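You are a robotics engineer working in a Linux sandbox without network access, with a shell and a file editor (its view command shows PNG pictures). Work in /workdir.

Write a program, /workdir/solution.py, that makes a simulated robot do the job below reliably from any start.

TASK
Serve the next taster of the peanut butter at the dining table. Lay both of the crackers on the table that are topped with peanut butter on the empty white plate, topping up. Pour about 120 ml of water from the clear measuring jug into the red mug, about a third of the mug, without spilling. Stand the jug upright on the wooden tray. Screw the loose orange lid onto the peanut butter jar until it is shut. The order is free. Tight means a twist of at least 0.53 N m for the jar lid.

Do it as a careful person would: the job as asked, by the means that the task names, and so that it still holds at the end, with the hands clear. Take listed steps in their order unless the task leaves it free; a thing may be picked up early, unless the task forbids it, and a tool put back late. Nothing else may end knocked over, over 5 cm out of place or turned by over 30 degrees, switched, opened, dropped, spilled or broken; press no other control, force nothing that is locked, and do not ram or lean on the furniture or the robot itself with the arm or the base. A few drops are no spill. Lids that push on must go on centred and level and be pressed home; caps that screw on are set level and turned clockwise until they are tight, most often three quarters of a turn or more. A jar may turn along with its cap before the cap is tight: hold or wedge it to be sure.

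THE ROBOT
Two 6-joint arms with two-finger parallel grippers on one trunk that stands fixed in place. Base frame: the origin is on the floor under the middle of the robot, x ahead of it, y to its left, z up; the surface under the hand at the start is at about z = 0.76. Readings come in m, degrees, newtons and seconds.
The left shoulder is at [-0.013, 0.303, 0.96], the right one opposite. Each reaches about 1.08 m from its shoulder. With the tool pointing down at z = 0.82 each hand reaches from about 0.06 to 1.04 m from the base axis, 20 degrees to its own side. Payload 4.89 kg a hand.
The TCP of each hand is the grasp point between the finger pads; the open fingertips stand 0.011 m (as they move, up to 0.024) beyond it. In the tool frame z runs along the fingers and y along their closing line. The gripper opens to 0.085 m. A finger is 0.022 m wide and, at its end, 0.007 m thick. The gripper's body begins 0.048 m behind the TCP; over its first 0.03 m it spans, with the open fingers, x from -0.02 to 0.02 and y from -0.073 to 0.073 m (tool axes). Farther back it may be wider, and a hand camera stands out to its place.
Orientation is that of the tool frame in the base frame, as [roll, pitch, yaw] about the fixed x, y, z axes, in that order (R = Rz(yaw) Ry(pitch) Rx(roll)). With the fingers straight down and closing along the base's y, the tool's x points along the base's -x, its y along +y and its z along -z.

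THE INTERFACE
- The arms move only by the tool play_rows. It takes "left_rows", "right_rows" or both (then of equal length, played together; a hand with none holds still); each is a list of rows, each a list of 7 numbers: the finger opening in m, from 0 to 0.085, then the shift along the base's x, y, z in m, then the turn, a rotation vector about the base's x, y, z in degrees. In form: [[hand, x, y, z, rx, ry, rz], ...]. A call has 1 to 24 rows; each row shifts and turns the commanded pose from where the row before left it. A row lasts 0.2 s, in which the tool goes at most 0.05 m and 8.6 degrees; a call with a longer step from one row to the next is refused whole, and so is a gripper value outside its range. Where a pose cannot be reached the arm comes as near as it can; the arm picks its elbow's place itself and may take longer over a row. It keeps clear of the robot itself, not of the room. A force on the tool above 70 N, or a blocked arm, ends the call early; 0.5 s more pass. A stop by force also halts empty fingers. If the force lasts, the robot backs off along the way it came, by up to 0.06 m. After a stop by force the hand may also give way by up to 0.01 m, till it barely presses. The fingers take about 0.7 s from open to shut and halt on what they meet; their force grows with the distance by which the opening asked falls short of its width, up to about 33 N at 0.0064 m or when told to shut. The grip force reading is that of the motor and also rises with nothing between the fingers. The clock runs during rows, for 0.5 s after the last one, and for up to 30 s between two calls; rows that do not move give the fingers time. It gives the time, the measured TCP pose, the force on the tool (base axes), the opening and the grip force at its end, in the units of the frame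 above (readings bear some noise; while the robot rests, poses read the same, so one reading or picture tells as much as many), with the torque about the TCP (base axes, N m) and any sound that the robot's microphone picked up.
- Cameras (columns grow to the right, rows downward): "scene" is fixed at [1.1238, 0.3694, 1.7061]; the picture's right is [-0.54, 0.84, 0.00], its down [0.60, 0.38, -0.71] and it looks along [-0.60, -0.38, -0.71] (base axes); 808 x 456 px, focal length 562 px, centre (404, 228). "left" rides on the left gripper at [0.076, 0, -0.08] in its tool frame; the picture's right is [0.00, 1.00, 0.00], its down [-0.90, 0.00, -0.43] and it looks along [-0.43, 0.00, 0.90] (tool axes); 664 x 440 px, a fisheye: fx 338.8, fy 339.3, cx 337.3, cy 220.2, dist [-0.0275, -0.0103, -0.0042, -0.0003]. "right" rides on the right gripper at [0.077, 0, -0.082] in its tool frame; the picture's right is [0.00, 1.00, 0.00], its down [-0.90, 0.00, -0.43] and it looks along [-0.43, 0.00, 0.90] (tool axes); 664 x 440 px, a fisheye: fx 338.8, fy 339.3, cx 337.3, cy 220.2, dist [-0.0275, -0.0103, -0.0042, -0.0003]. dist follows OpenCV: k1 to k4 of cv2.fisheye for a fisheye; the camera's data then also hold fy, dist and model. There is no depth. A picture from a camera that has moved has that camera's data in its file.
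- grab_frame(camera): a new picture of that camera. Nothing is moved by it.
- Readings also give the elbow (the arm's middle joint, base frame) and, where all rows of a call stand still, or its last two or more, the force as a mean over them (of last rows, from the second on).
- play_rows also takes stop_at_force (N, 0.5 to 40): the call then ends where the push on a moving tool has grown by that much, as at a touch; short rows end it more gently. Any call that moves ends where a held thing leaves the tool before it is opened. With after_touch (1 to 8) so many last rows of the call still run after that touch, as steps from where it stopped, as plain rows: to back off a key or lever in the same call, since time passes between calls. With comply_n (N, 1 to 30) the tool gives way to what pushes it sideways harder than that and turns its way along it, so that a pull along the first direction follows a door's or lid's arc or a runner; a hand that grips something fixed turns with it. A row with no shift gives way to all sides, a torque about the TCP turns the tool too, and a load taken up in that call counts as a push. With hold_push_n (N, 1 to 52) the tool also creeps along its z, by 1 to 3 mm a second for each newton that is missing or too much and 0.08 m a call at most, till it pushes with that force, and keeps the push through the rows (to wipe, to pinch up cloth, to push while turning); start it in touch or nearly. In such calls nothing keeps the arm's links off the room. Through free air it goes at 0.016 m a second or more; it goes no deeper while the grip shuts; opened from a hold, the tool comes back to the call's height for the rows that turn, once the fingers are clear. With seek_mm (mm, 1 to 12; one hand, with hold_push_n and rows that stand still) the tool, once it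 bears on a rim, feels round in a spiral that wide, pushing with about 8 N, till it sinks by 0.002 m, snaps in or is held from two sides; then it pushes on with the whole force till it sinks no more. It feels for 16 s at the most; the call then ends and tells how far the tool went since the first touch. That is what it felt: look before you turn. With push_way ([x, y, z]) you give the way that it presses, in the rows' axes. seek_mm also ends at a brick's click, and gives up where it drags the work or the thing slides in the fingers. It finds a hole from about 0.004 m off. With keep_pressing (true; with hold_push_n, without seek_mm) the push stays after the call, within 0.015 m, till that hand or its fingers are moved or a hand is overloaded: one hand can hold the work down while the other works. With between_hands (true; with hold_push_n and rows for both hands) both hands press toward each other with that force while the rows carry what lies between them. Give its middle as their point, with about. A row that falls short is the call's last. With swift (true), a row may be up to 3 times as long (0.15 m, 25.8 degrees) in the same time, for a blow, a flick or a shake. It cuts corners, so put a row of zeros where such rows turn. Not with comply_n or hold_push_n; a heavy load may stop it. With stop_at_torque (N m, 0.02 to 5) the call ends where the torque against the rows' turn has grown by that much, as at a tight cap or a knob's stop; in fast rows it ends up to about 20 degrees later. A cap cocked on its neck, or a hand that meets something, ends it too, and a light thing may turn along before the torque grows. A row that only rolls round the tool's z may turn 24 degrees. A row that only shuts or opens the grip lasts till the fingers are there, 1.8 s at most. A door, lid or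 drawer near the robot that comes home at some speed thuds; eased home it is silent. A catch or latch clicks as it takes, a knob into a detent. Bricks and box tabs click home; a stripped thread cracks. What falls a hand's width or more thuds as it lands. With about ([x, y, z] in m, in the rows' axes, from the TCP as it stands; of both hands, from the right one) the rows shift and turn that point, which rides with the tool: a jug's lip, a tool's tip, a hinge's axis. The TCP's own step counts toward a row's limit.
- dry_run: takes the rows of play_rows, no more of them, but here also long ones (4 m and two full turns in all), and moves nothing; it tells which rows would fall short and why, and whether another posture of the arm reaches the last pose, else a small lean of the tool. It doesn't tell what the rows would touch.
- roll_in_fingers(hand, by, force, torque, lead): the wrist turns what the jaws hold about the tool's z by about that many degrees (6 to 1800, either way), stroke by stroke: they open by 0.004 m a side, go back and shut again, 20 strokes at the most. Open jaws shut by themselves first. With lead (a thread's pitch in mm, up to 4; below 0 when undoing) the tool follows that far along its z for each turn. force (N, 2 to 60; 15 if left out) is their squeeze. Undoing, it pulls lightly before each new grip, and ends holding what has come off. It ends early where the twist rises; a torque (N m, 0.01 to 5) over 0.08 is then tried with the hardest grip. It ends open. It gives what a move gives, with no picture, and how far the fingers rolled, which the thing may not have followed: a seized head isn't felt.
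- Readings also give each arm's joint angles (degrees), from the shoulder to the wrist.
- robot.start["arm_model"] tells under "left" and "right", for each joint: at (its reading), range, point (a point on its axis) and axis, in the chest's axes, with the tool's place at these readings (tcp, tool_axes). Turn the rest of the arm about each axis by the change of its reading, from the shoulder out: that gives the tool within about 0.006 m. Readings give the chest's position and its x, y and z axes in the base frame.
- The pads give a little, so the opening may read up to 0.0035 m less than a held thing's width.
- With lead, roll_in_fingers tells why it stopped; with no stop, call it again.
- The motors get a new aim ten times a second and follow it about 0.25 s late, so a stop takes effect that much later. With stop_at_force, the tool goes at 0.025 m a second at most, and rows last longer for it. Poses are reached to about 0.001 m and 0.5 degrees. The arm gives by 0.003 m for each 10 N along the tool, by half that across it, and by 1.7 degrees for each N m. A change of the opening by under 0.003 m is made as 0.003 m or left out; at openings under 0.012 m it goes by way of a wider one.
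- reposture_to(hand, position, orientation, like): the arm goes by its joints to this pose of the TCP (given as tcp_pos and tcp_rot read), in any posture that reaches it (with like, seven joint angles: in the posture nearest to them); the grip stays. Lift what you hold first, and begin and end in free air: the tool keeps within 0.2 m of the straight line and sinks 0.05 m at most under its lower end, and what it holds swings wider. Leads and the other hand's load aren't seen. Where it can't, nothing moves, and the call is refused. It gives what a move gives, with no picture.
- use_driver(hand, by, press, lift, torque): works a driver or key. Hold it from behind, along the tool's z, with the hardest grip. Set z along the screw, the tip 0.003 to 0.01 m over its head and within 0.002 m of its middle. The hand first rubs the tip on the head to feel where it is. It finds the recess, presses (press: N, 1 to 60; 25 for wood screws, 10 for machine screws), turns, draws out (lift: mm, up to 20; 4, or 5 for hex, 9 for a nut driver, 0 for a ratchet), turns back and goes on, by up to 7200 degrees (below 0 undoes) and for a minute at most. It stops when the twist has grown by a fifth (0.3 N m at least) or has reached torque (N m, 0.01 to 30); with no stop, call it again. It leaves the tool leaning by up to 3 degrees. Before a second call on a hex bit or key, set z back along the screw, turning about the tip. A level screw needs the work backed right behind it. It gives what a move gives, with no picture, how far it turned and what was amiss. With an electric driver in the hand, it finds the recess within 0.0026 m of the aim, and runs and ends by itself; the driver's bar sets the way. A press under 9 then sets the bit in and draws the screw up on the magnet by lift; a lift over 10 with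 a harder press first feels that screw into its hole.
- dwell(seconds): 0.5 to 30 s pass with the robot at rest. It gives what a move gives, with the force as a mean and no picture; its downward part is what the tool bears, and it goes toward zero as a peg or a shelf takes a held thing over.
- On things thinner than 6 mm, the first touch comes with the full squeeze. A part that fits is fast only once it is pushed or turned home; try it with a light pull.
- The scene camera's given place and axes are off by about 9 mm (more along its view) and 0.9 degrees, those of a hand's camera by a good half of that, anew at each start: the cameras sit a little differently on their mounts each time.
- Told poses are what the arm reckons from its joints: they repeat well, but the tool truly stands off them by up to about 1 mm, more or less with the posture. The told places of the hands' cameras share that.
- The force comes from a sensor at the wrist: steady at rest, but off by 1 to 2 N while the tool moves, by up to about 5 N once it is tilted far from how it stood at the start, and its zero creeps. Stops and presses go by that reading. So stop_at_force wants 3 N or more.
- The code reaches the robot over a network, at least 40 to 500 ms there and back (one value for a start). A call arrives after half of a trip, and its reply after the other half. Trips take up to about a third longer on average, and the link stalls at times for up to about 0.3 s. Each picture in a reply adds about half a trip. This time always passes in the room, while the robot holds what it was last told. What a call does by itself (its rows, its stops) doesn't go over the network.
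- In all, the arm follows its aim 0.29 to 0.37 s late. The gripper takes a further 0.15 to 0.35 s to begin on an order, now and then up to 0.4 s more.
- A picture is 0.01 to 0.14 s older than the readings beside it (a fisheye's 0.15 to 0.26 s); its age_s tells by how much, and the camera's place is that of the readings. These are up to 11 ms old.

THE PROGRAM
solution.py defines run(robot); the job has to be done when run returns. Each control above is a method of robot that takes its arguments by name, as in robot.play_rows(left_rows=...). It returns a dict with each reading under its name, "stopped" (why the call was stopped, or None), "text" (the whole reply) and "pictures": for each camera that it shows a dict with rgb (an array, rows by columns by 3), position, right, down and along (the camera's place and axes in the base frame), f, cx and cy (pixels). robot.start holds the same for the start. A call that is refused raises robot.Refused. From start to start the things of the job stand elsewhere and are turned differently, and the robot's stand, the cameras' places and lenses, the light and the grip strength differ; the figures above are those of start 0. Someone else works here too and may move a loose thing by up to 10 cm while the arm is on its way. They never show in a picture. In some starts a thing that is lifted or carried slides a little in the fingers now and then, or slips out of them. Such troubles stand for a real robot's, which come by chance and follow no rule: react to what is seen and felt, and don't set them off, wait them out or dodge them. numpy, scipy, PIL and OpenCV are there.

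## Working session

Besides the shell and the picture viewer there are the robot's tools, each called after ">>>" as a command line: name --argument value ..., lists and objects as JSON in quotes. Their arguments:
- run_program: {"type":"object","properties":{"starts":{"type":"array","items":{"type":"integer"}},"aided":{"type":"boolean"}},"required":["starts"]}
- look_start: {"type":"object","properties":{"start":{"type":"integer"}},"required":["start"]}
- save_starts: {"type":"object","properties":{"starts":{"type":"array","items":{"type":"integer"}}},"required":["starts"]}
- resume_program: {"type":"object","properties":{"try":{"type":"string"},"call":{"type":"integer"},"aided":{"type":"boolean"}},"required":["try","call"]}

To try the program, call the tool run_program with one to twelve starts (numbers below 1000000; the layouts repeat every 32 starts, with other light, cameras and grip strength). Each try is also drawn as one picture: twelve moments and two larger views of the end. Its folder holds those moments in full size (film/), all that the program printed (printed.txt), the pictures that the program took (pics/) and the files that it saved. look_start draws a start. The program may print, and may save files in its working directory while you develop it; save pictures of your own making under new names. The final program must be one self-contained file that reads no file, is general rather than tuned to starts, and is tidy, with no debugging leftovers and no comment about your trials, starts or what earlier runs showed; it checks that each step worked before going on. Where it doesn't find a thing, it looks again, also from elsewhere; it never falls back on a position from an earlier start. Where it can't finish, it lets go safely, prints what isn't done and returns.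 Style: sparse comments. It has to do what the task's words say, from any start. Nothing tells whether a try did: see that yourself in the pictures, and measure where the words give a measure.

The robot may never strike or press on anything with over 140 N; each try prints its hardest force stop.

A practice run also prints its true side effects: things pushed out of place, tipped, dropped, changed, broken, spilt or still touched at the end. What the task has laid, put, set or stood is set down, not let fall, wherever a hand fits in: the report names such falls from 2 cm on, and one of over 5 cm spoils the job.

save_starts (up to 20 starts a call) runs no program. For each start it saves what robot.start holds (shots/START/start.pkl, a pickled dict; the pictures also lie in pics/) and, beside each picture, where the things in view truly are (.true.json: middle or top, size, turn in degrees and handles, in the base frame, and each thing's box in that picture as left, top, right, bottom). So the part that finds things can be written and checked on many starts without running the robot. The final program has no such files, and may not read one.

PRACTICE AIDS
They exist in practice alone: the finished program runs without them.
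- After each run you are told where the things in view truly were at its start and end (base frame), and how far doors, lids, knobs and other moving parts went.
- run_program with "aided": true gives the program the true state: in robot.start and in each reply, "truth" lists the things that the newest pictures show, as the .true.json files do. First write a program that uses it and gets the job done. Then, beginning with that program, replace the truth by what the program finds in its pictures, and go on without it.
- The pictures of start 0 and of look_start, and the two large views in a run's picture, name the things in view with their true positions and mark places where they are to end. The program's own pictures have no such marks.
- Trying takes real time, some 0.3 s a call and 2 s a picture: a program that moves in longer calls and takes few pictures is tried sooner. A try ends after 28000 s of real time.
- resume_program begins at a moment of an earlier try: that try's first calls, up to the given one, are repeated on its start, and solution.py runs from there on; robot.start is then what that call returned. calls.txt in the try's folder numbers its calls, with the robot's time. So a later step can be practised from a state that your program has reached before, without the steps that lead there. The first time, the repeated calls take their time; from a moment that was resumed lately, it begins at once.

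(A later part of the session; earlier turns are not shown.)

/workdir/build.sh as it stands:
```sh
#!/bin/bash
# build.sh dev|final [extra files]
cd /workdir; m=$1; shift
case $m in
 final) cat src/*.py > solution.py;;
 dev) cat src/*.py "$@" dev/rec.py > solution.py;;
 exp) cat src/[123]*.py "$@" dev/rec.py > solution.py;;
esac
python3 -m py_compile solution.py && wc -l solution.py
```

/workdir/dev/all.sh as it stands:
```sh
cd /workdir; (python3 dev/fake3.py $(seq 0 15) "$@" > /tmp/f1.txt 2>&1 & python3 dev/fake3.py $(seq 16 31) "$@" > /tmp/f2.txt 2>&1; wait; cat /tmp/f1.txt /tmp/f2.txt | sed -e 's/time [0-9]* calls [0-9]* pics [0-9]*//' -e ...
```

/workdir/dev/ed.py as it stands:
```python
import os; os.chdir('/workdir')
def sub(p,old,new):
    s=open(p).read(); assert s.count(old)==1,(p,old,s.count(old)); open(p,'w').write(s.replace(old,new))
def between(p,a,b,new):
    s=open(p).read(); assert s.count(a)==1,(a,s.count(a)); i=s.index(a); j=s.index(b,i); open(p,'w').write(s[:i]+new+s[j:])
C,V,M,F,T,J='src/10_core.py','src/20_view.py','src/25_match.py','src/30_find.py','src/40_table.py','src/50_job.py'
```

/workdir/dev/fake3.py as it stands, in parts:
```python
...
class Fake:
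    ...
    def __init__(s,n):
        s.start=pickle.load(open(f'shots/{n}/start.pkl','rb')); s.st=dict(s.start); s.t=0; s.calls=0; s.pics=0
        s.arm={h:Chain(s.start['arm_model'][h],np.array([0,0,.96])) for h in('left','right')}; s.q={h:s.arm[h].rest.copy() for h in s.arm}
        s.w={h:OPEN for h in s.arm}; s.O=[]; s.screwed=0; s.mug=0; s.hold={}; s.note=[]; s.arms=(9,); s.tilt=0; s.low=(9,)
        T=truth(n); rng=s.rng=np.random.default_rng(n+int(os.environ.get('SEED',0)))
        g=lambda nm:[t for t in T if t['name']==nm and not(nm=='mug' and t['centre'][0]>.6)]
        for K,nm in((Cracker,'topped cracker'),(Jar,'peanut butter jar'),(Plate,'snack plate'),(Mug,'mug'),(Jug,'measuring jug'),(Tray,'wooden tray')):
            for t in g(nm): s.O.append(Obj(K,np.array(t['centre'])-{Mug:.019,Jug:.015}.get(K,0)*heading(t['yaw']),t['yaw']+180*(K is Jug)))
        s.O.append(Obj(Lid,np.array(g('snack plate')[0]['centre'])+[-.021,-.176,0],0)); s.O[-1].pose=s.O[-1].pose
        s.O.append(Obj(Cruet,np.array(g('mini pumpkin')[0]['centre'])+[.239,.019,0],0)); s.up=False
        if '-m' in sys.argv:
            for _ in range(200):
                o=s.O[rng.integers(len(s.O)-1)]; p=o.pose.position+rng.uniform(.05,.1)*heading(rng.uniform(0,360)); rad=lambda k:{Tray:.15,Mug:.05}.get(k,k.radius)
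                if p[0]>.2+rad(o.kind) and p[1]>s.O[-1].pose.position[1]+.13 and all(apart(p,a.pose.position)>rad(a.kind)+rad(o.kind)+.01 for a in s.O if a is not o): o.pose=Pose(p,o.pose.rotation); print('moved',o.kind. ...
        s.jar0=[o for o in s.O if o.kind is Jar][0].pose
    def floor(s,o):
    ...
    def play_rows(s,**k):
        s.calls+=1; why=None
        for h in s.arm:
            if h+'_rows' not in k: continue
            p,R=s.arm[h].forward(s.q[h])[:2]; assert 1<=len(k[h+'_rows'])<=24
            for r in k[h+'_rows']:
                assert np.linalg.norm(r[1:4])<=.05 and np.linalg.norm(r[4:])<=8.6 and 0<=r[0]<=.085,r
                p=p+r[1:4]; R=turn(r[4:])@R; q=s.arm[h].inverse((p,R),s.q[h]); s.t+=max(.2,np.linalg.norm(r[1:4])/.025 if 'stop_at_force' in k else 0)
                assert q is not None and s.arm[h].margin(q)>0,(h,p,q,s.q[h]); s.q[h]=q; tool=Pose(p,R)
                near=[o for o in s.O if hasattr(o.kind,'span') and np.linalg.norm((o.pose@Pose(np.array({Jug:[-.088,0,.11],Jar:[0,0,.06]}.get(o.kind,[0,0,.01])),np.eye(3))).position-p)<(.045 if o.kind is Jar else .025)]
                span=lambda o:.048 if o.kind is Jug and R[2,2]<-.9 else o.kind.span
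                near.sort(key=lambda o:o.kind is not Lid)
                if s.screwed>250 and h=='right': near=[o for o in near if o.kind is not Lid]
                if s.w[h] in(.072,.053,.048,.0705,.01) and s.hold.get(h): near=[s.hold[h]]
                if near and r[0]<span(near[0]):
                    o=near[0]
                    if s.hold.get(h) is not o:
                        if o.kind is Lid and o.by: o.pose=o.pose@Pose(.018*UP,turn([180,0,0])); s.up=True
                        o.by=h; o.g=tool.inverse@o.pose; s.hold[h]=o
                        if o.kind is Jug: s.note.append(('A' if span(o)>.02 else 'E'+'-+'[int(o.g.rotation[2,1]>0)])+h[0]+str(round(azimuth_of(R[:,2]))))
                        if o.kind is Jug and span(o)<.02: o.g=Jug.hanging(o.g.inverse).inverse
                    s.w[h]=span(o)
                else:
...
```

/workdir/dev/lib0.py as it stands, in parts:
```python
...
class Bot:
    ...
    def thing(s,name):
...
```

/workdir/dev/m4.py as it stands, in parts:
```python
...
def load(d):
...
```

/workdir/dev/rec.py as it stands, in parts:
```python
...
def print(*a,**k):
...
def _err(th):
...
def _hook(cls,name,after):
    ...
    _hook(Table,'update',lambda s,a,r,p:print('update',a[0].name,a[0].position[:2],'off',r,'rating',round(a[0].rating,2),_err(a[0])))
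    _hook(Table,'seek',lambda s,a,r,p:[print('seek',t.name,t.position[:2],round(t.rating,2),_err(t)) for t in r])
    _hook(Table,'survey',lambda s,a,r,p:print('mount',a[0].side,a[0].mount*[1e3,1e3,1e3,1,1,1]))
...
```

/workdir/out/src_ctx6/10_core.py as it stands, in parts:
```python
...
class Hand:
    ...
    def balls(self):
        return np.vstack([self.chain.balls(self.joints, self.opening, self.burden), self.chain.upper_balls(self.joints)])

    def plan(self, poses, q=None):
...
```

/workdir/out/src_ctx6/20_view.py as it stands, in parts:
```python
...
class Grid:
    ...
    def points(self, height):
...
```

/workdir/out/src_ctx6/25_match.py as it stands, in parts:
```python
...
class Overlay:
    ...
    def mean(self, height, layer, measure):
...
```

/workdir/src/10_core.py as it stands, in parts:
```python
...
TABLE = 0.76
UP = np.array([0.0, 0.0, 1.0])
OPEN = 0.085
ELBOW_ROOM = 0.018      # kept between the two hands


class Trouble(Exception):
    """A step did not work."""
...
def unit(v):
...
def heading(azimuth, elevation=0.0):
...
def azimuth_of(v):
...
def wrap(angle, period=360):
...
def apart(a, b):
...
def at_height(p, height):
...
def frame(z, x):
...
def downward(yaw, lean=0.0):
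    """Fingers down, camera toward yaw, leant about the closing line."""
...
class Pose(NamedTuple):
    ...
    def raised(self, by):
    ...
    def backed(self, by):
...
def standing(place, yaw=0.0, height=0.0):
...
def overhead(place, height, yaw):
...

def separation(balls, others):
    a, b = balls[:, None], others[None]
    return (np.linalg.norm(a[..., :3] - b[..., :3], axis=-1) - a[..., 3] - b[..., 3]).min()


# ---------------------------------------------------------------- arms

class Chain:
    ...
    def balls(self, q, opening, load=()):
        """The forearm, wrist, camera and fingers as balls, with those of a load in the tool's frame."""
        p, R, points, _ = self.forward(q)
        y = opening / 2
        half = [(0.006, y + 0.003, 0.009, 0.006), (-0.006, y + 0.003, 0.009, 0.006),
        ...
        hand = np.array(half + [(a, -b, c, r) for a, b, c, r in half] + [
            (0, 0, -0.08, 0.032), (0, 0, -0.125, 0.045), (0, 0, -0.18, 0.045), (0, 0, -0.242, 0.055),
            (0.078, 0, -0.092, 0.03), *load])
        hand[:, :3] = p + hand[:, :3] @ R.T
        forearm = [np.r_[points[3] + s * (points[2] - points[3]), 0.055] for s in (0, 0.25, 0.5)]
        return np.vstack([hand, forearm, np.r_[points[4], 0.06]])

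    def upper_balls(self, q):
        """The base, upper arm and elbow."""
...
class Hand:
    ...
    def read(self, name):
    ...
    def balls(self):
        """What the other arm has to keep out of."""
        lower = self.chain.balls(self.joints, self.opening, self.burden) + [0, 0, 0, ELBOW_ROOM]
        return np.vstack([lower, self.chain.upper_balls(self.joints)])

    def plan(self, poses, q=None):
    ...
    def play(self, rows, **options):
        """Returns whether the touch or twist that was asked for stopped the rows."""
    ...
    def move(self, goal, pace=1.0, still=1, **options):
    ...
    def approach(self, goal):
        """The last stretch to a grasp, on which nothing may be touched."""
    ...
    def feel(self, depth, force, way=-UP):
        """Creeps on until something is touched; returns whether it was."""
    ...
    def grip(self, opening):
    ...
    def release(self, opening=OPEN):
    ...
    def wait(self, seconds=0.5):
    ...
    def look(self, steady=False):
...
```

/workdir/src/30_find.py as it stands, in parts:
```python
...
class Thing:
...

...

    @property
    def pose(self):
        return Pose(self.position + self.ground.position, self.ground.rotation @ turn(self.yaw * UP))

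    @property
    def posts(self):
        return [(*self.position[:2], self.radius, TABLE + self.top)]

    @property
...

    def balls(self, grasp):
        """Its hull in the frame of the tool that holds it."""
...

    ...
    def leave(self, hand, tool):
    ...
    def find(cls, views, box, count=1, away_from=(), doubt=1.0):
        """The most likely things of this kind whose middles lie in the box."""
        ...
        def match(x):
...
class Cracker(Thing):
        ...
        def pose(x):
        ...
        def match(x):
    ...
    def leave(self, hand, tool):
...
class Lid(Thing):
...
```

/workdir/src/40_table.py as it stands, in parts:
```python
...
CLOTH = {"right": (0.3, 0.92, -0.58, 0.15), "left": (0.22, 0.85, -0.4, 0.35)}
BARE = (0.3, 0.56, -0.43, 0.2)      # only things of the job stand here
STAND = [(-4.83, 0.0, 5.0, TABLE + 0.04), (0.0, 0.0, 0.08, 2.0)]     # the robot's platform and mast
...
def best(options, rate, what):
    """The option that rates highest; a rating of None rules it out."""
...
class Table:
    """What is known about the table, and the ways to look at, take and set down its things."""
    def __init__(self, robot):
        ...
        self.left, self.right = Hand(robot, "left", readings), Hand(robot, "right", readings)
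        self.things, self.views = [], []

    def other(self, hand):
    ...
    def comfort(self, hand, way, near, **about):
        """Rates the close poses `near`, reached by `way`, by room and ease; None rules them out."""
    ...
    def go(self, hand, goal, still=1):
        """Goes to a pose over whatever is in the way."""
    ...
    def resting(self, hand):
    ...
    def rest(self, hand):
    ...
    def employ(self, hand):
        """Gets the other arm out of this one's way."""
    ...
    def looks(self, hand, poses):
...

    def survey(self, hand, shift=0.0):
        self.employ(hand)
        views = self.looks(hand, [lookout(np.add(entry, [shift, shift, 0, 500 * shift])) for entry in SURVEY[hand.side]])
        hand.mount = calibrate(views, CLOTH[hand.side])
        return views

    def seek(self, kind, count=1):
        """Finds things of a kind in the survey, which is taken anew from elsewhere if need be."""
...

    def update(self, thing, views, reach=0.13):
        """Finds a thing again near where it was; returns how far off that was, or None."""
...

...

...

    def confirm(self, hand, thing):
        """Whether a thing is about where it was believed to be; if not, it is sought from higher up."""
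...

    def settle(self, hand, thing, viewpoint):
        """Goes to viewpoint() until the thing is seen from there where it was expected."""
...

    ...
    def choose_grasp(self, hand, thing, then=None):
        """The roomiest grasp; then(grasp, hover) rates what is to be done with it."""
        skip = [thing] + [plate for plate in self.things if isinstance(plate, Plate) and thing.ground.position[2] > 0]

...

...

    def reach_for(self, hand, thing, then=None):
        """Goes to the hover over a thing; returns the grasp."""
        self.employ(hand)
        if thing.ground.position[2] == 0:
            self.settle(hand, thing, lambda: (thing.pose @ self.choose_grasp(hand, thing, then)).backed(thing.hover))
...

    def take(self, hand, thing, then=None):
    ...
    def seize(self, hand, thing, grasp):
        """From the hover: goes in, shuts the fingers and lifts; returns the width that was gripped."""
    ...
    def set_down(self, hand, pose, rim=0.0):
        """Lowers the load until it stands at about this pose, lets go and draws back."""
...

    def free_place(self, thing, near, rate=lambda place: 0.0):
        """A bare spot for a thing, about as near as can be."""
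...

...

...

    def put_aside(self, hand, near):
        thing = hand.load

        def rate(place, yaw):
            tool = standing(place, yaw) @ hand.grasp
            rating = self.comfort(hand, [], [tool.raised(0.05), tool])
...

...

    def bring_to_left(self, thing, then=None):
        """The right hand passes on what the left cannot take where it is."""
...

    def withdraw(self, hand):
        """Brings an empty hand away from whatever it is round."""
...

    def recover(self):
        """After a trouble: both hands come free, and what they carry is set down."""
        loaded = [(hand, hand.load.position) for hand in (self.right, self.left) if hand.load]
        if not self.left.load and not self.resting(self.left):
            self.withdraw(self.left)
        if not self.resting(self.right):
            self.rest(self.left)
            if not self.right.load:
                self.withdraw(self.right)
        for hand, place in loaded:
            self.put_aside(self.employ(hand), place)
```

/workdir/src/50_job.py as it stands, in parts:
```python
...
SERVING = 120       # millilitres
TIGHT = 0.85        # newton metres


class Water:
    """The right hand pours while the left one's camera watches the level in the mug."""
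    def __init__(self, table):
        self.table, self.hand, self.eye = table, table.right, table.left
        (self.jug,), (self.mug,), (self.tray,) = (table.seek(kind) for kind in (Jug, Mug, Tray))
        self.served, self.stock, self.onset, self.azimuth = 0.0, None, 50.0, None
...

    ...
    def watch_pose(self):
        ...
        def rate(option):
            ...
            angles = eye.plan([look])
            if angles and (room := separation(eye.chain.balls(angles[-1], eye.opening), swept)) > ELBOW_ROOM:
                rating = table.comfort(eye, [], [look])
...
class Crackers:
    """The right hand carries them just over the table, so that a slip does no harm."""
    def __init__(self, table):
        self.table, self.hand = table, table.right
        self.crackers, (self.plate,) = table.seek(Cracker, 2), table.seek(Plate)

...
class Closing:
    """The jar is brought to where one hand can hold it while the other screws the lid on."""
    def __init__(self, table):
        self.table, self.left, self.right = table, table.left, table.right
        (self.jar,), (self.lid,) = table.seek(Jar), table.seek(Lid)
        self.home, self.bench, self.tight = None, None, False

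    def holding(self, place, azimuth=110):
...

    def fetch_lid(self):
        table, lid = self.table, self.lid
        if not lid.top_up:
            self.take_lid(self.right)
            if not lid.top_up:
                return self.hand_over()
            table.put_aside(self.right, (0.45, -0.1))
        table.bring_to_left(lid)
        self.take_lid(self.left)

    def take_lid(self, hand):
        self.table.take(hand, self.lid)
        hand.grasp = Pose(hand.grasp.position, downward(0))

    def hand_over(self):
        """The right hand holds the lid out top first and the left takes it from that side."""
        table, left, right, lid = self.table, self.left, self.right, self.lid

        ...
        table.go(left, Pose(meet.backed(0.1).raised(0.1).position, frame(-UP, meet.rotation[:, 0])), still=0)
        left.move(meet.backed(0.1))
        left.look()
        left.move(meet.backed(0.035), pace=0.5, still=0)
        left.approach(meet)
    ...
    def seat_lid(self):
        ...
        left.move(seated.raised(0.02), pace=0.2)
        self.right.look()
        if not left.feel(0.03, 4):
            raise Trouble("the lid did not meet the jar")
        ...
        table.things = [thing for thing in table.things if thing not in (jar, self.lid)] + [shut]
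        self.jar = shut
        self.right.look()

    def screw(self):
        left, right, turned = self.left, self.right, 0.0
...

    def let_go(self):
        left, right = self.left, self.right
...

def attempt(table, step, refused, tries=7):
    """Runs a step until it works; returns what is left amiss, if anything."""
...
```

```bash
cd /workdir && cat > /tmp/e.py <<'E'
exec(open('/workdir/dev/ed.py').read())
between(T,'''    def seek(self, kind, count=1):''','''    def update(self''','''    def known(self, kind):
        return [thing for thing in self.things if isinstance(thing, kind)]

    def explore(self):
        """Finds everything; what is missed is sought again from other lookouts."""
        for shift, doubt in ((0, 1), (0.04, 1), (-0.04, 0.8), (0.02, 0.6)):
            views = self.survey(self.right, shift) + self.survey(self.left, shift)
            for kind, count in WANTED.items():
                if not self.known(kind) and len(found := kind.find(views, kind.zone, count, doubt=doubt)) == count:
                    self.things += found
            missing = [kind.name for kind in WANTED if not self.known(kind)]
            if not missing:
                return None
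        return "not found: " + ", ".join(missing)

''')
sub(T,"        self.things, self.views = [], []\n","        self.things = []\n")
sub(T,"    def survey(self, hand, shift=0.0):","    def survey(self, hand, shift):")
sub(T,"BARE = (0.3,","WANTED = {Cruet: 1, Jug: 1, Mug: 1, Tray: 1, Jar: 1, Lid: 1, Plate: 1, Cracker: 2}\nBARE = (0.3,")
sub(T,"skip = [thing] + [plate for plate in self.things if isinstance(plate, Plate) and thing.ground.position[2] > 0]","skip = [thing] + ([] if thing.on_cloth else self.known(Plate))")
sub(T,"if thing.ground.position[2] == 0:","if thing.on_cloth:")
sub(F,'''    @property
    def posts(self):
        return [(*self.position[:2], self.radius, TABLE + self.top)]
''','''    @property
    def on_cloth(self):
        return self.ground.position[2] < 0.002

    @property
    def posts(self):
        return [(*self.position[:2], self.radius, self.pose.position[2] + self.top)]
''')
sub(J,"(table.seek(kind) for kind in (Jug, Mug, Tray))","map(table.known, (Jug, Mug, Tray))")
sub(J,"table.seek(Cracker, 2), table.seek(Plate)","table.known(Cracker), table.known(Plate)")
sub(J,"table.seek(Jar), table.seek(Lid)","table.known(Jar), table.known(Lid)")
sub(J,"        self.home, self.bench, self.tight = None, None, False\n","        self.home, self.bench, self.turned, self.tight = None, None, 0.0, False\n")
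between(J,'''    def screw(self):''','''    def let_go(self):''','''    def grip_lid(self, yaw):
        self.left.move(overhead(self.jar.position, 0.102, yaw))
        if abs(self.left.grip(0) - Lid.span) > 0.004:
            raise Trouble("the lid is not squarely between the fingers")

    def stroke(self):
        """Turns the lid on, by small steps once it resists; returns whether it will go no farther."""
        left, before, twists = self.left, self.turned, [0.0] * 30
        self.grip_lid(150)
        left.wait()
        free, start = left.read("moment")[2], left.yaw
        resists = left.play([[0, 0, 0, 0, 0, 0, -3]] * 24, hold_push_n=6, stop_at_torque=0.25)
        while True:
            self.turned = before + wrap(start - left.yaw)
            if not resists or self.turned - before > 90:
                return False
            left.wait()
            twists.append(left.read("moment")[2] - free)
            print("  twist", round(twists[-1], 2), round(self.turned, 1))
            pads_slip = np.mean(twists[-30:]) > 0.62
            if pads_slip or np.mean(twists[-3:]) > (TIGHT if self.turned > THREAD else 0.45):
                return True
            left.play([[0, 0, 0, 0, 0, 0, -np.clip(3 * (TIGHT - twists[-1]), 0.8, 2.5)]])

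    def turn_back(self):
        for _ in range(int(self.turned / 72 + 1.5)):
            self.grip_lid(80)
            self.left.play([[0, 0, 0, 0, 0, 0, 3]] * 24)
            self.left.release()
        self.turned = 0.0

    def screw(self):
        left = self.left
        if apart(left.pose.position, self.jar.position) > 0.02:
            left.grip(OPEN)
            self.table.go(left, overhead(self.jar.position, 0.14, 150))
            left.approach(overhead(self.jar.position, 0.102, 150))
        for _ in range(12):
            binds = self.stroke()
            self.tight = binds and self.turned > THREAD
            left.release()
            if self.tight:
                return
            if binds:
                self.turn_back()
        raise Trouble("the lid does not come tight")

''')
sub(J,"TIGHT = 0.85        # newton metres\n","TIGHT = 0.78        # newton metres\nTHREAD = 150        # a lid that binds before this turn is cocked\n")
sub(J,"        left.look()\n        left.move(meet.backed(0.035)","        left.move(meet.backed(0.035)")
sub(J,"        left.move(meet.backed(0.1))\n        left.move(meet.backed(0.035), pace=0.5, still=0)","        left.move(meet.backed(0.1), still=0)\n        left.move(meet.backed(0.035), pace=0.5, still=0)")
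sub(J,"        self.right.look()\n        if not left.feel","        if not left.feel")
sub(J,"        self.jar = shut\n        self.right.look()\n","        self.jar = shut\n")
s=open(J).read(); s=s[:s.index('def attempt(')]+'''def attempt(table, what, step, refused, tries=7):
    """Runs a step until it works; the step returns what is left amiss, if anything."""
    for _ in range(tries):
        try:
            amiss = step()
            break
        except (Trouble, refused) as trouble:
            amiss = trouble
            print("Trouble:", trouble)
        try:
            table.recover()
        except (Trouble, refused) as trouble:
            print("Trouble:", trouble)
    if amiss:
        print(f"Not done: {what} ({amiss})")
    return not amiss


def run(robot):
    table = Table(robot)
    if attempt(table, "the whole job", table.explore, robot.Refused, tries=3):
        water, closing, crackers = Water(table), Closing(table), Crackers(table)
        for what, step in (("pouring the water and standing the jug on the tray", water.do),
                           ("screwing the lid on", closing.do),
                           ("laying the crackers on the plate", crackers.do),
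                           ("putting the jar back", closing.return_jar)):
            attempt(table, what, step, robot.Refused)
    attempt(table, "drawing the hands back", table.finish, robot.Refused, tries=2)
'''
open(J,'w').write(s)
open(T,'a').write('''
    def finish(self):
        for hand in (self.right, self.left):
            if hand.load:
                hand.feel(hand.pose.height, hand.load.touch)
                hand.load.leave(hand, hand.pose)
            self.rest(hand)
''')
sub('dev/rec.py',"_hook(Table,'seek',lambda s,a,r,p:[print('seek',t.name,t.position[:2],round(t.rating,2),_err(t)) for t in r])","_hook(Table,'explore',lambda s,a,r,p:[print('seek',t.name,t.position[:2],round(t.rating,2),_err(t)) for t in s.things])")
# failure injection
sub('dev/fake3.py',"        s.calls+=1; why=None\n","""        s.calls+=1; why=None; slip=None
        h='left' if 'left_rows' in k else 'right'; moving=any(any(r[1:]) for r in k[h+'_rows'])
        if '-s' in sys.argv and moving and s.faults<4:
            held=[o for o in s.O if o.by==h and o.kind is not Jug and o.pose.height>s.floor(o)+.004]; where=[f.name for f in traceback.extract_stack()[4:-2]][-5:-1]
            if held and s.rng.random()<.06:
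                o=held[0]; s.faults+=1; print('> slip',o.kind.name,h,*where); o.by=None; s.hold[h]=None; s.w[h]=k[h+'_rows'][0][0]
                for _ in range(99):
                    p=o.pose.position+(s.rng.normal(0,.04,3) if o.kind is Lid else 0)
                    if o.kind is not Lid or all(apart(p,a.pose.position)>a.kind.radius+.04 for a in s.O if a is not o): break
                o.pose=standing(p,azimuth_of(o.pose.rotation[:,0])); s.st[h+'_grip_width']=s.w[h]
                if o.kind is Lid: s.up=s.rng.random()<.5
                return dict(s.st,stopped='the held thing left the tool')
            if s.rng.random()<.008:
                s.faults+=1; print('> block',h,*where); return dict(s.st,stopped='blocked')
""")
sub('dev/fake3.py',"s.tilt=0; s.low=(9,)","s.tilt=0; s.low=(9,); s.faults=0")
E
python3 /tmp/e.py && grep -n "self.level\|self.step\|\.level\b" src/*.py; time bash dev/all.sh -s; cp /tmp/all.txt /tmp/all_s.txt
```

```text
src/30_find.py:194:        return (Pose(self.level * UP, downward(yaw, lean)) for yaw in range(0, 360, 30) for lean in (0, -15, 15))
src/30_find.py:273:        self.level, self.step = levels[step.argmax()], step.max()
src/30_find.py:276:        return 1e6 * np.pi * (self.bore((self.level + self.floor) / 2) - 0.0003) ** 2 * (self.level - self.floor)
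> block left survey looks go move
Trouble: blocked
> slip cracker right lay set_down
Trouble: the cracker slipped out of the right hand
> slip jar right set_down go move
Trouble: the jar slipped out of the right hand
> 0  cpu 13 E-r148 w135 >121 pour 165 121 gap 0.015 take_jug arms 0.095 right pour meter tip
> block right bring_jar reach_for go move
Trouble: blocked
> block left fetch_lid hand_over move
Trouble: blocked
Trouble: the left arm has no clear way to  0.47 -0.14  0.96
Not done: screwing the lid on (the left arm has no clear way to  0.47 -0.14  0.96)
> slip cracker right lay settle go move
Trouble: the cracker slipped out of the right hand
> 1  cpu 17 E+r-95 w90 >149 pour 105 121 gap 0.016 take_jug arms 0.031 left gauge looks go move
> slip lid right fetch_lid hand_over move
Trouble: the lid slipped out of the right hand
Trouble: there is no way to take the lid with the right hand
Trouble: the right arm cannot reach  0.67 -0.37  1.23
Trouble: there is no way to take the lid with the right hand
Trouble: the right arm cannot reach  0.67 -0.37  1.23
Not done: screwing the lid on (there is no way to take the lid with the right hand)
> slip cracker right lay set_down go move
Trouble: the cracker slipped out of the right hand
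> block right examine looks go move
Trouble: blocked
> 2  cpu 11 E-r149 w-165 >106 pour -165 121 gap 0.015 take_jug arms 0.032 left gauge looks go move
> block right gauge looks go move
Trouble: blocked
> slip cracker right lay settle go move
Trouble: the cracker slipped out of the right hand
> block right seize enter approach move
Trouble: blocked
> 3  cpu 11 E+r172 w90 >149 pour 90 121 gap 0.016 take_jug arms 0.076 right stand_jug go move
--
> block left pour go move
Trouble: blocked
> block right bring_jar set_down go move
Trouble: blocked
> slip lid right fetch_lid hand_over move
Trouble: the lid slipped out of the right hand
Trouble: there is no way to take the lid with the right hand
Not done: screwing the lid on (there is no way to take the lid with the right hand)
> block right set_down go move
Trouble: blocked
> 5  cpu 14 E-r-169 w180 >91 E+r-90 w75 >149 pour 90 121 gap 0.015 take_jug arms 0.092 right pour meter tip
> block right pour tip
Trouble: blocked
> slip lid left seat_lid

0:0.015/0.095 1:0.016/0.031 2:0.015/0.032 3:0.016/0.076 4:0.015/0.023 5:0.015/0.092 6:0.008/0.011 7:0.011/0.092 8:0.006/0.095 9:-0.059/0.04 10:0.016/0.086 11:0.014/0.095 12:0.005/0.095 13:0.002/0.025 14:0.014/0.092 15:0.015/0.095 16:-0.059/0.049 17:0.016/0.025 18:0.014/0.074 19:0.009/0.057 20:0.015/0.095 21:0.015/0.077 22:0.012/0.095 23:0.015/0.025 24:0.016/0.006 25:0.016/0.085 26:0.014/0.095 27:0.015/0.095 28:-0.027/0.095 29:0.015/0.095 30:0.015/0.095 31:0.016/0.095 
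real	4m9.752s
user	7m20.183s
sys	0m3.702s
```

```bash
cd /workdir && cat > dev/dead.py <<'E'
import re,sys
blk=[]
for l in open('/tmp/all.txt'):
    l=l.rstrip(); blk.append(l)
    if re.match(r'> \d',l):
        gap=float(re.search(r'gap (\S+)',l).group(1))
        odd=[x for x in blk if x.startswith(('Not','> EXC')) or (x.startswith('Trouble') and not re.search('blocked|slipped',x))]
        if odd or gap<0 or ' jar ' in l:
            out=[]
            for i,x in enumerate(blk[:-1]):
                if x in odd and x[:50] not in [o[:50] for o in out]:
                    j=max([k for k in range(i) if blk[k].startswith(('> s','> b','moved'))],default=None)
                    if j is not None and blk[j] not in out: out.append(blk[j])
                    out.append(x[:9] if x.startswith('Not') else x)
            print(l[:6],re.search(r'( jar \S+ \S+)?',l[l.find('cpu')+6:]).group(0),l[l.find('gap'):l.find('arms')] if gap<0 else '','|',' | '.join(dict.fromkeys(o.replace('Trouble: ','') for o in out)))
        blk=[]
E
python3 dev/dead.py
```

```text
> 1  c   | > block left fetch_lid hand_over move | the left arm has no clear way to  0.47 -0.14  0.96 | Not done:
> 2  c   | > slip lid right fetch_lid hand_over move | there is no way to take the lid with the right hand | the right arm cannot reach  0.67 -0.37  1.23 | Not done:
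> 5  c   | > slip lid right fetch_lid hand_over move | there is no way to take the lid with the right hand | Not done:
> 6  c   | > slip lid left seat_lid | there is no way to take the lid with the right hand | Not done:
> 7  c   | > block left hold_jar go move | the left arm has no clear way to  0.47 -0.18  0.96
> 9  c  gap -0.059 withdraw  | > slip lid left hold_jar go move | there is no way to take the lid with the right hand | Not done:
> 12     | > slip lid right fetch_lid hand_over move | there is no way to take the lid with the right hand | the right arm cannot reach  0.67 -0.37  1.23 | Not done:
> 13     | > slip lid left seat_lid move | there is no way to take the lid with the right hand | > block right withdraw move | Not done:
> 14     | > slip jar right withdraw move | the held thing left the tool | > slip lid right fetch_lid hand_over move | there is no way to take the lid with the right hand | the right arm cannot reach  0.67 -0.27  1.23 | Not done:
> 15     | > slip lid right fetch_lid hand_over move | there is no way to take the lid with the right hand | the right arm cannot reach  0.67 -0.37  1.23 | Not done:
> 16    gap -0.059 withdraw  | > slip lid left hold_jar go move | there is no way to take the lid with the right hand | Not done:
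> 17     | > block right withdraw move | there is no way to take the lid with the right hand | Not done:
> 18     | > slip lid left hold_jar go move | the left arm has no clear way to  0.43 -0.18  0.96
> 21     | > slip lid left put_aside set_down go move | the left arm has no clear way to  0.47 -0.18  0.96 | Not done:
> 22     | > slip lid left seat_lid go move | there is no way to take the lid with the right hand | Not done:
> 23     | > slip lid left seat_lid move | there is no way to take the lid with the right hand | Not done:
> 26     | > slip jar right bring_jar set_down | the jar is not squarely between the fingers | > slip jar right reach_for settle go move | the held thing left the tool | Not done:
> 27     | > slip lid left put_aside set_down go move | there is no way to take the lid with the right hand | Not done:
> 28    jar 0.0 71 gap -0.027 enter  | > slip jar right bring_jar set_down | the jar is not squarely between the fingers | Not done: | the jar could not be pinned down | > slip jar right reach_for settle go move | the held thing left the tool
> 31     | > slip lid right fetch_lid hand_over move | there is no way to take the lid with the right hand | the right arm cannot reach  0.67 -0.37  1.23 | Not done:
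```

```bash
cd /workdir && python3 dev/fake3.py 1 -s -v 2>&1 | grep -B14 -m1 "no clear way" | cut -c1-170; python3 dev/fake3.py 26 -s -v 2>&1 | grep -B3 -A16 -m1 "slip jar" | cut -c1-170;  python3 dev/fake3.py 9 -s -v 2>&1 | grep -B3 -A8 -m1 "slip lid" | cut -c1-170
```

```text
left [ 0.38  -0.27   0.877] [ 55.  43.  70. 113.  90.  55.] ['set_down', 'leave', 'move', 'sweep']
left [ 0.38  -0.27   0.879] [ 55.  43.  70. 113.  90.  55.] ['settle', 'go', 'move', 'sweep']
left [ 0.38  -0.27   0.879] [ 55.  43.  70. 113.  90.  55.] ['reach_for', 'go', 'move', 'sweep']
left [ 0.38  -0.27   0.879] [ 55.  43.  70. 113.  90.  55.] ['take_lid', 'take', 'seize', 'grip']
left [ 0.38  -0.27   0.779] [ 55.  49.  74. 123.  90.  55.] ['enter', 'approach', 'move', 'sweep']
left [ 0.38  -0.27   0.779] [ 55.  49.  74. 123.  90.  55.] ['take_lid', 'take', 'seize', 'grip']
left [ 0.38  -0.27   0.809] [ 55.  47.  73. 120.  90.  55.] ['take', 'seize', 'move', 'sweep']
left [ 0.38  -0.27   0.849] [ 55.  44.  72. 116.  90.  55.] ['hold_jar', 'go', 'move', 'sweep']
left [0.42 0.06 1.  ] [ 30.   3. 108. 111.  90.   5.] ['hold_jar', 'go', 'move', 'sweep']
right [ 0.62 -0.42  1.2 ] [-14.   8.  73.  81.  90. -14.] ['hold_jar', 'grip']
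right [ 0.438 -0.159  0.911] [-11.  17. 121.  81.  36.  27.] ['hold_jar', 'move', 'sweep']
right [ 0.433 -0.146  0.807] [-10.  31. 125.  99.  34.  28.] ['hold_jar', 'move', 'sweep']
right [ 0.422 -0.115  0.796] [ -6.  33. 126. 106.  31.  32.] ['hold_jar', 'approach', 'move', 'sweep']
right [ 0.422 -0.115  0.796] [ -6.  33. 126. 106.  31.  32.] ['hold_jar', 'grip']
Trouble: the left arm has no clear way to [ 0.47 -0.14  0.96]
right [ 0.533 -0.427  0.871] [-17.   9. 124. 133.  90. 103.] ['set_down', 'go', 'move', 'sweep']
right [ 0.34  -0.15   0.871] [ 24.  -2. 136. 134.  90. 144.] ['set_down', 'go', 'move', 'sweep']
right [ 0.34  -0.15   0.856] [ 24.  -0. 137. 137.  90. 144.] ['set_down', 'go', 'move', 'sweep']
> slip jar right bring_jar set_down
Trouble: the jar slipped out of the right hand
right [ 0.34  -0.15   0.856] [ 24.  -0. 137. 137.  90. 144.] ['withdraw', 'release', 'grip']
right [ 0.34  -0.15   0.916] [ 24.  -8. 132. 125.  90. 144.] ['withdraw', 'move', 'sweep']
right [ 0.34 -0.15  0.96] [ 24. -12. 128. 116.  90. 144.] ['withdraw', 'move', 'sweep']
right [ 0.34  -0.15   0.921] [ 24.  -8. 132. 124.  90. 144.] ['settle', 'go', 'move', 'sweep']
right [ 0.34  -0.15   0.921] [ 24.  -8. 132. 124.  90. 144.] ['reach_for', 'go', 'move', 'sweep']
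right [ 0.34  -0.15   0.921] [ 24.  -8. 132. 124.  90. 144.] ['bring_jar', 'seize', 'grip']
right [ 0.34  -0.15   0.821] [ 24.   5. 140. 145.  90. 144.] ['enter', 'approach', 'move', 'sweep']
right [ 0.34  -0.15   0.821] [ 24.   5. 140. 145.  90. 144.] ['bring_jar', 'seize', 'grip']
Trouble: the jar is not squarely between the fingers
right [ 0.34  -0.15   0.821] [ 24.   5. 140. 145.  90. 144.] ['withdraw', 'release', 'grip']
right [ 0.34  -0.15   0.881] [ 24.  -4. 135. 132.  90. 144.] ['withdraw', 'move', 'sweep']
right [ 0.34 -0.15  0.96] [ 24. -12. 128. 116.  90. 144.] ['withdraw', 'move', 'sweep']
right [ 0.34  -0.15   0.921] [ 24.  -8. 132. 124.  90. 144.] ['settle', 'go', 'move', 'sweep']
right [ 0.34  -0.15   0.921] [ 24.  -8. 132. 124.  90. 144.] ['reach_for', 'go', 'move', 'sweep']
right [ 0.34  -0.15   0.921] [ 24.  -8. 132. 124.  90. 144.] ['bring_jar', 'seize', 'grip']
right [ 0.45 -0.15  1.  ] [ -8.  39. 100.  15.  38. -27.] ['fetch_lid', 'hand_over', 'release', 'grip']
right [ 0.474 -0.201  0.98 ] [-14.  42.  97.  18.  43. -23.] ['fetch_lid', 'hand_over', 'move', 'sweep']
left [ 0.418 -0.082  1.027] [ 29.  19. 132. 217.  56.  76.] ['fetch_lid', 'hand_over', 'move', 'sweep']
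> slip lid left hold_jar go move
Trouble: the lid slipped out of the left hand
left [ 0.418 -0.082  1.027] [ 29.  19. 132. 217.  56.  76.] ['withdraw', 'release', 'grip']
left [ 0.394 -0.031  1.048] [ 23.  10. 140. 213.  51.  73.] ['withdraw', 'move', 'sweep']
left [ 0.394 -0.031  1.058] [ 23.   8. 139. 211.  51.  73.] ['withdraw', 'move', 'sweep']
left [0.42 0.42 1.22] [-22. -20.  95.  75.  90. -22.] ['rest', 'go', 'move', 'sweep']
right [ 0.486 -0.227  0.969] [-16.  44.  95.  20.  45. -21.] ['withdraw', 'move', 'sweep']
right [ 0.486 -0.227  0.979] [-16.  43.  95.  19.  45. -21.] ['withdraw', 'move', 'sweep']
Trouble: there is no way to take the lid with the right hand
```

```bash
cd /workdir && cat > /tmp/e.py <<'E'
exec(open('/workdir/dev/ed.py').read())
sub(C,"ELBOW_ROOM = 0.018      # kept between the two hands\n","")
sub(C,'''        lower = self.chain.balls(self.joints, self.opening, self.burden) + [0, 0, 0, ELBOW_ROOM]
        return np.vstack([lower, self.chain.upper_balls(self.joints)])
''','''        return np.vstack([self.chain.balls(self.joints, self.opening, self.burden), self.chain.upper_balls(self.joints)])
''')
between(C,'def separation(','# ---------------------------------------------------------------- arms','''def separation(balls, others):
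    """Least gap between the balls of two arms, with the extra room that the robot keeps round its wrists."""
    a, b = (np.where(abs(part[:, 3] - WRIST) < 0.007, part[:, 3] + 0.018, part[:, 3]) for part in (balls, others))
    return (np.linalg.norm(balls[:, None, :3] - others[:, :3], axis=-1) - a[:, None] - b).min()


''')
sub(C,"OPEN = 0.085\n","OPEN = 0.085\nWRIST = 0.055       # its radius\n")
sub(C,"(0, 0, -0.242, 0.055)","(0, 0, -0.242, WRIST)")
sub(C,"points[3]), 0.055]","points[3]), WRIST]")
sub(J,"swept)) > ELBOW_ROOM:","swept)) > 0.01:")
between(T,'''    def confirm(self, hand, thing):''','''    def settle(self''','''    def search(self, hand, thing):
        """Looks for a thing from high up, ever farther from where it was."""
        views, yaw = [], hand.yaw
        for turned, reach in ((0, 0.15), (70, 0.2), (-70, 0.25), (180, 0.35), (120, 0.6)):
            place = thing.position + 0.06 * unit(at_height(hand.chain.points[0], 0) - thing.position)
            views += self.looks(hand, [overhead(place, max(0.28 + 0.5 * thing.top, 0.75 * reach), yaw + turned)])
            if views and self.update(thing, views, reach) is not None:
                return
        raise Trouble(f"the {thing.name} is no longer to be seen")

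    def confirm(self, hand, thing):
        """Whether a thing is about where it was believed to be; if not, it is found anew."""
        off = self.update(thing, [hand.look()])
        if off is None:
            self.search(hand, thing)
        return off is not None and off < 0.012

''')
sub(T,'''        self.employ(hand)
        if thing.on_cloth:
''','''        self.employ(hand)
        if not thing.rating:
            self.search(hand, thing)
        if thing.on_cloth:
''')
between(T,'''    def recover(self):''','''    def finish(self):''','''    def recover(self):
        """After a trouble: both hands come free, and what they carry is set down."""
        left, right = self.left, self.right
        loaded = [(hand, hand.load.position) for hand in (right, left) if hand.load]
        if not self.resting(left):
            if not left.load:
                self.withdraw(left)
            self.rest(left)
        if not right.load and not self.resting(right):
            self.withdraw(right)
        position, rotation = right.pose
        if rotation[2, 2] > 0:
            right.move(Pose(position, frame(heading(azimuth_of(rotation[:, 2]) + 20, -30), UP)), pace=0.6, still=0)
        for hand, place in loaded:
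            self.put_aside(self.employ(hand), place)

''')
sub('dev/fake3.py',"                if near and r[0]<span(near[0]):","                if near and r[0]<span(near[0]) and (s.hold.get(h) or (not moving and r[0]<s.w[h])):")
E
python3 /tmp/e.py && time bash dev/all.sh -s >/dev/null; python3 dev/dead.py
```

```text
> 12     | > block right put_aside set_down go move | there is no way to set the lid down | > block right take reach_for go move | Not done:
> 21    gap -0.003 enter  | 
> 22     | > slip lid left seat_lid go move | there is no way to set the lid down | Not done:
> 27     | > slip lid left put_aside set_down go move | the lid is no longer to be seen | Not done:
real	4m8.846s
user	7m10.138s
sys	0m1.951s
```

```bash
cd /workdir && cat > /tmp/e.py <<'E'
exec(open('/workdir/dev/ed.py').read())
between(T,'''        def rate(place, yaw):
            tool = standing(place, yaw) @ hand.grasp''','''    def bring_to_left''','''        yaws = thing.yaw + np.arange(0, 360, 30)

        def rate(place, yaw):
            tool = standing(place, yaw) @ hand.grasp
            rating = self.comfort(hand, [], [tool.raised(0.05), tool, tool.backed(thing.hover)])
            return rating and rating - 0.1 * abs(wrap(yaw - thing.yaw))

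        place = self.free_place(thing, near, lambda place: 0 if any(rate(place, yaw) for yaw in yaws) else None)
        self.set_down(hand, standing(place, best(yaws, lambda yaw: rate(place, yaw), f"set the {thing.name} down")))

''')
sub(T,'''        thing = hand.load

        yaws''','''        thing = hand.load
        yaws''')
sub(T,"def free_place(self, thing, near, rate=lambda place: 0.0):","def free_place(self, thing, near, rate):")
E
python3 /tmp/e.py && (time SEED=100 bash dev/all.sh -s -m >/dev/null); python3 dev/dead.py
```

```text
> 12     | > slip lid left hold_jar go move | there is no way to take the lid with the right hand | Not done:
real	3m16.347s
user	6m23.509s
sys	0m2.228s
```

```bash
cd /workdir && cat > /tmp/e.py <<'E'
exec(open('/workdir/dev/ed.py').read())
between(T,'''    def bring_to_left''','''    def withdraw''','''    def bring_to(self, hand, thing):
        """The other hand passes on what this one cannot take where it is."""
        try:
            self.choose_grasp(self.employ(hand), thing)
        except OutOfReach:
            self.take(self.other(hand), thing)
            self.put_aside(self.other(hand), (0.42, -0.1))

''')
between(J,'''    def fetch_lid(self):''','''    def hand_over(self):''','''    def fetch_lid(self):
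        """Gets the lid into the left hand, top up."""
        table, lid = self.table, self.lid
        if not lid.rating:
            table.search(table.employ(self.left if lid.position[1] > 0 else self.right), lid)
        for _ in range(2):
            hand = self.left if lid.top_up else self.right
            table.bring_to(hand, lid)
            grasp = table.reach_for(hand, lid)
            if lid.top_up == (hand is self.left):
                break
        table.seize(hand, lid, grasp)
        hand.grasp = Pose(grasp.position, downward(0))
        if hand is self.right:
            self.hand_over()

''')
E
python3 /tmp/e.py && SEED=100 python3 dev/fake3.py 12 3 -s -m | cut -c1-140; python3 dev/fake3.py 2 8 | cut -c1-140; ./build.sh dev
```

```text
moved cracker [ 0.551 -0.511  0.76 ]
> block right seize enter approach move
Trouble: blocked
> slip lid left hold_jar go move
Trouble: the lid slipped out of the left hand
Trouble: there is no way to take the lid with the right hand
Trouble: there is no way to take the lid with the right hand
Trouble: there is no way to take the lid with the right hand
Trouble: there is no way to take the lid with the right hand
Trouble: there is no way to take the lid with the right hand
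Not done: screwing the lid on (there is no way to take the lid with the right hand)
> block right settle go move
Trouble: blocked
> 12 time 480 calls 244 pics 63 cpu 16 jar 0.0 0 Ar-90 >-120 E-r150 w180 >121 pour -180 121 gap 0.005 shift_jug arms 0.095 right ['pour', 'm
moved cracker [ 0.42  -0.368  0.76 ]
> slip jar right bring_jar set_down go move
Trouble: the jar slipped out of the right hand
> slip cracker right lay go move
Trouble: the cracker slipped out of the right hand
> 3 time 582 calls 294 pics 70 cpu 12 jar 0.0 0 E+r172 w90 >149 pour 90 121 gap 0.013 lay arms 0.076 right ['stand_jug', 'go', 'move']
> 2 time 497 calls 249 pics 61 cpu 11 jar 0.0 0 E-r149 w-165 >106 pour -165 121 gap 0.015 take_jug arms 0.032 left ['gauge', 'looks', 'go', 
> 8 time 516 calls 256 pics 61 cpu 10 jar 0.0 0 E-r-178 w165 >121 pour 165 121 gap 0.006 stand_jug arms 0.095 right ['pour', 'meter', 'tip']
1900 solution.py
```

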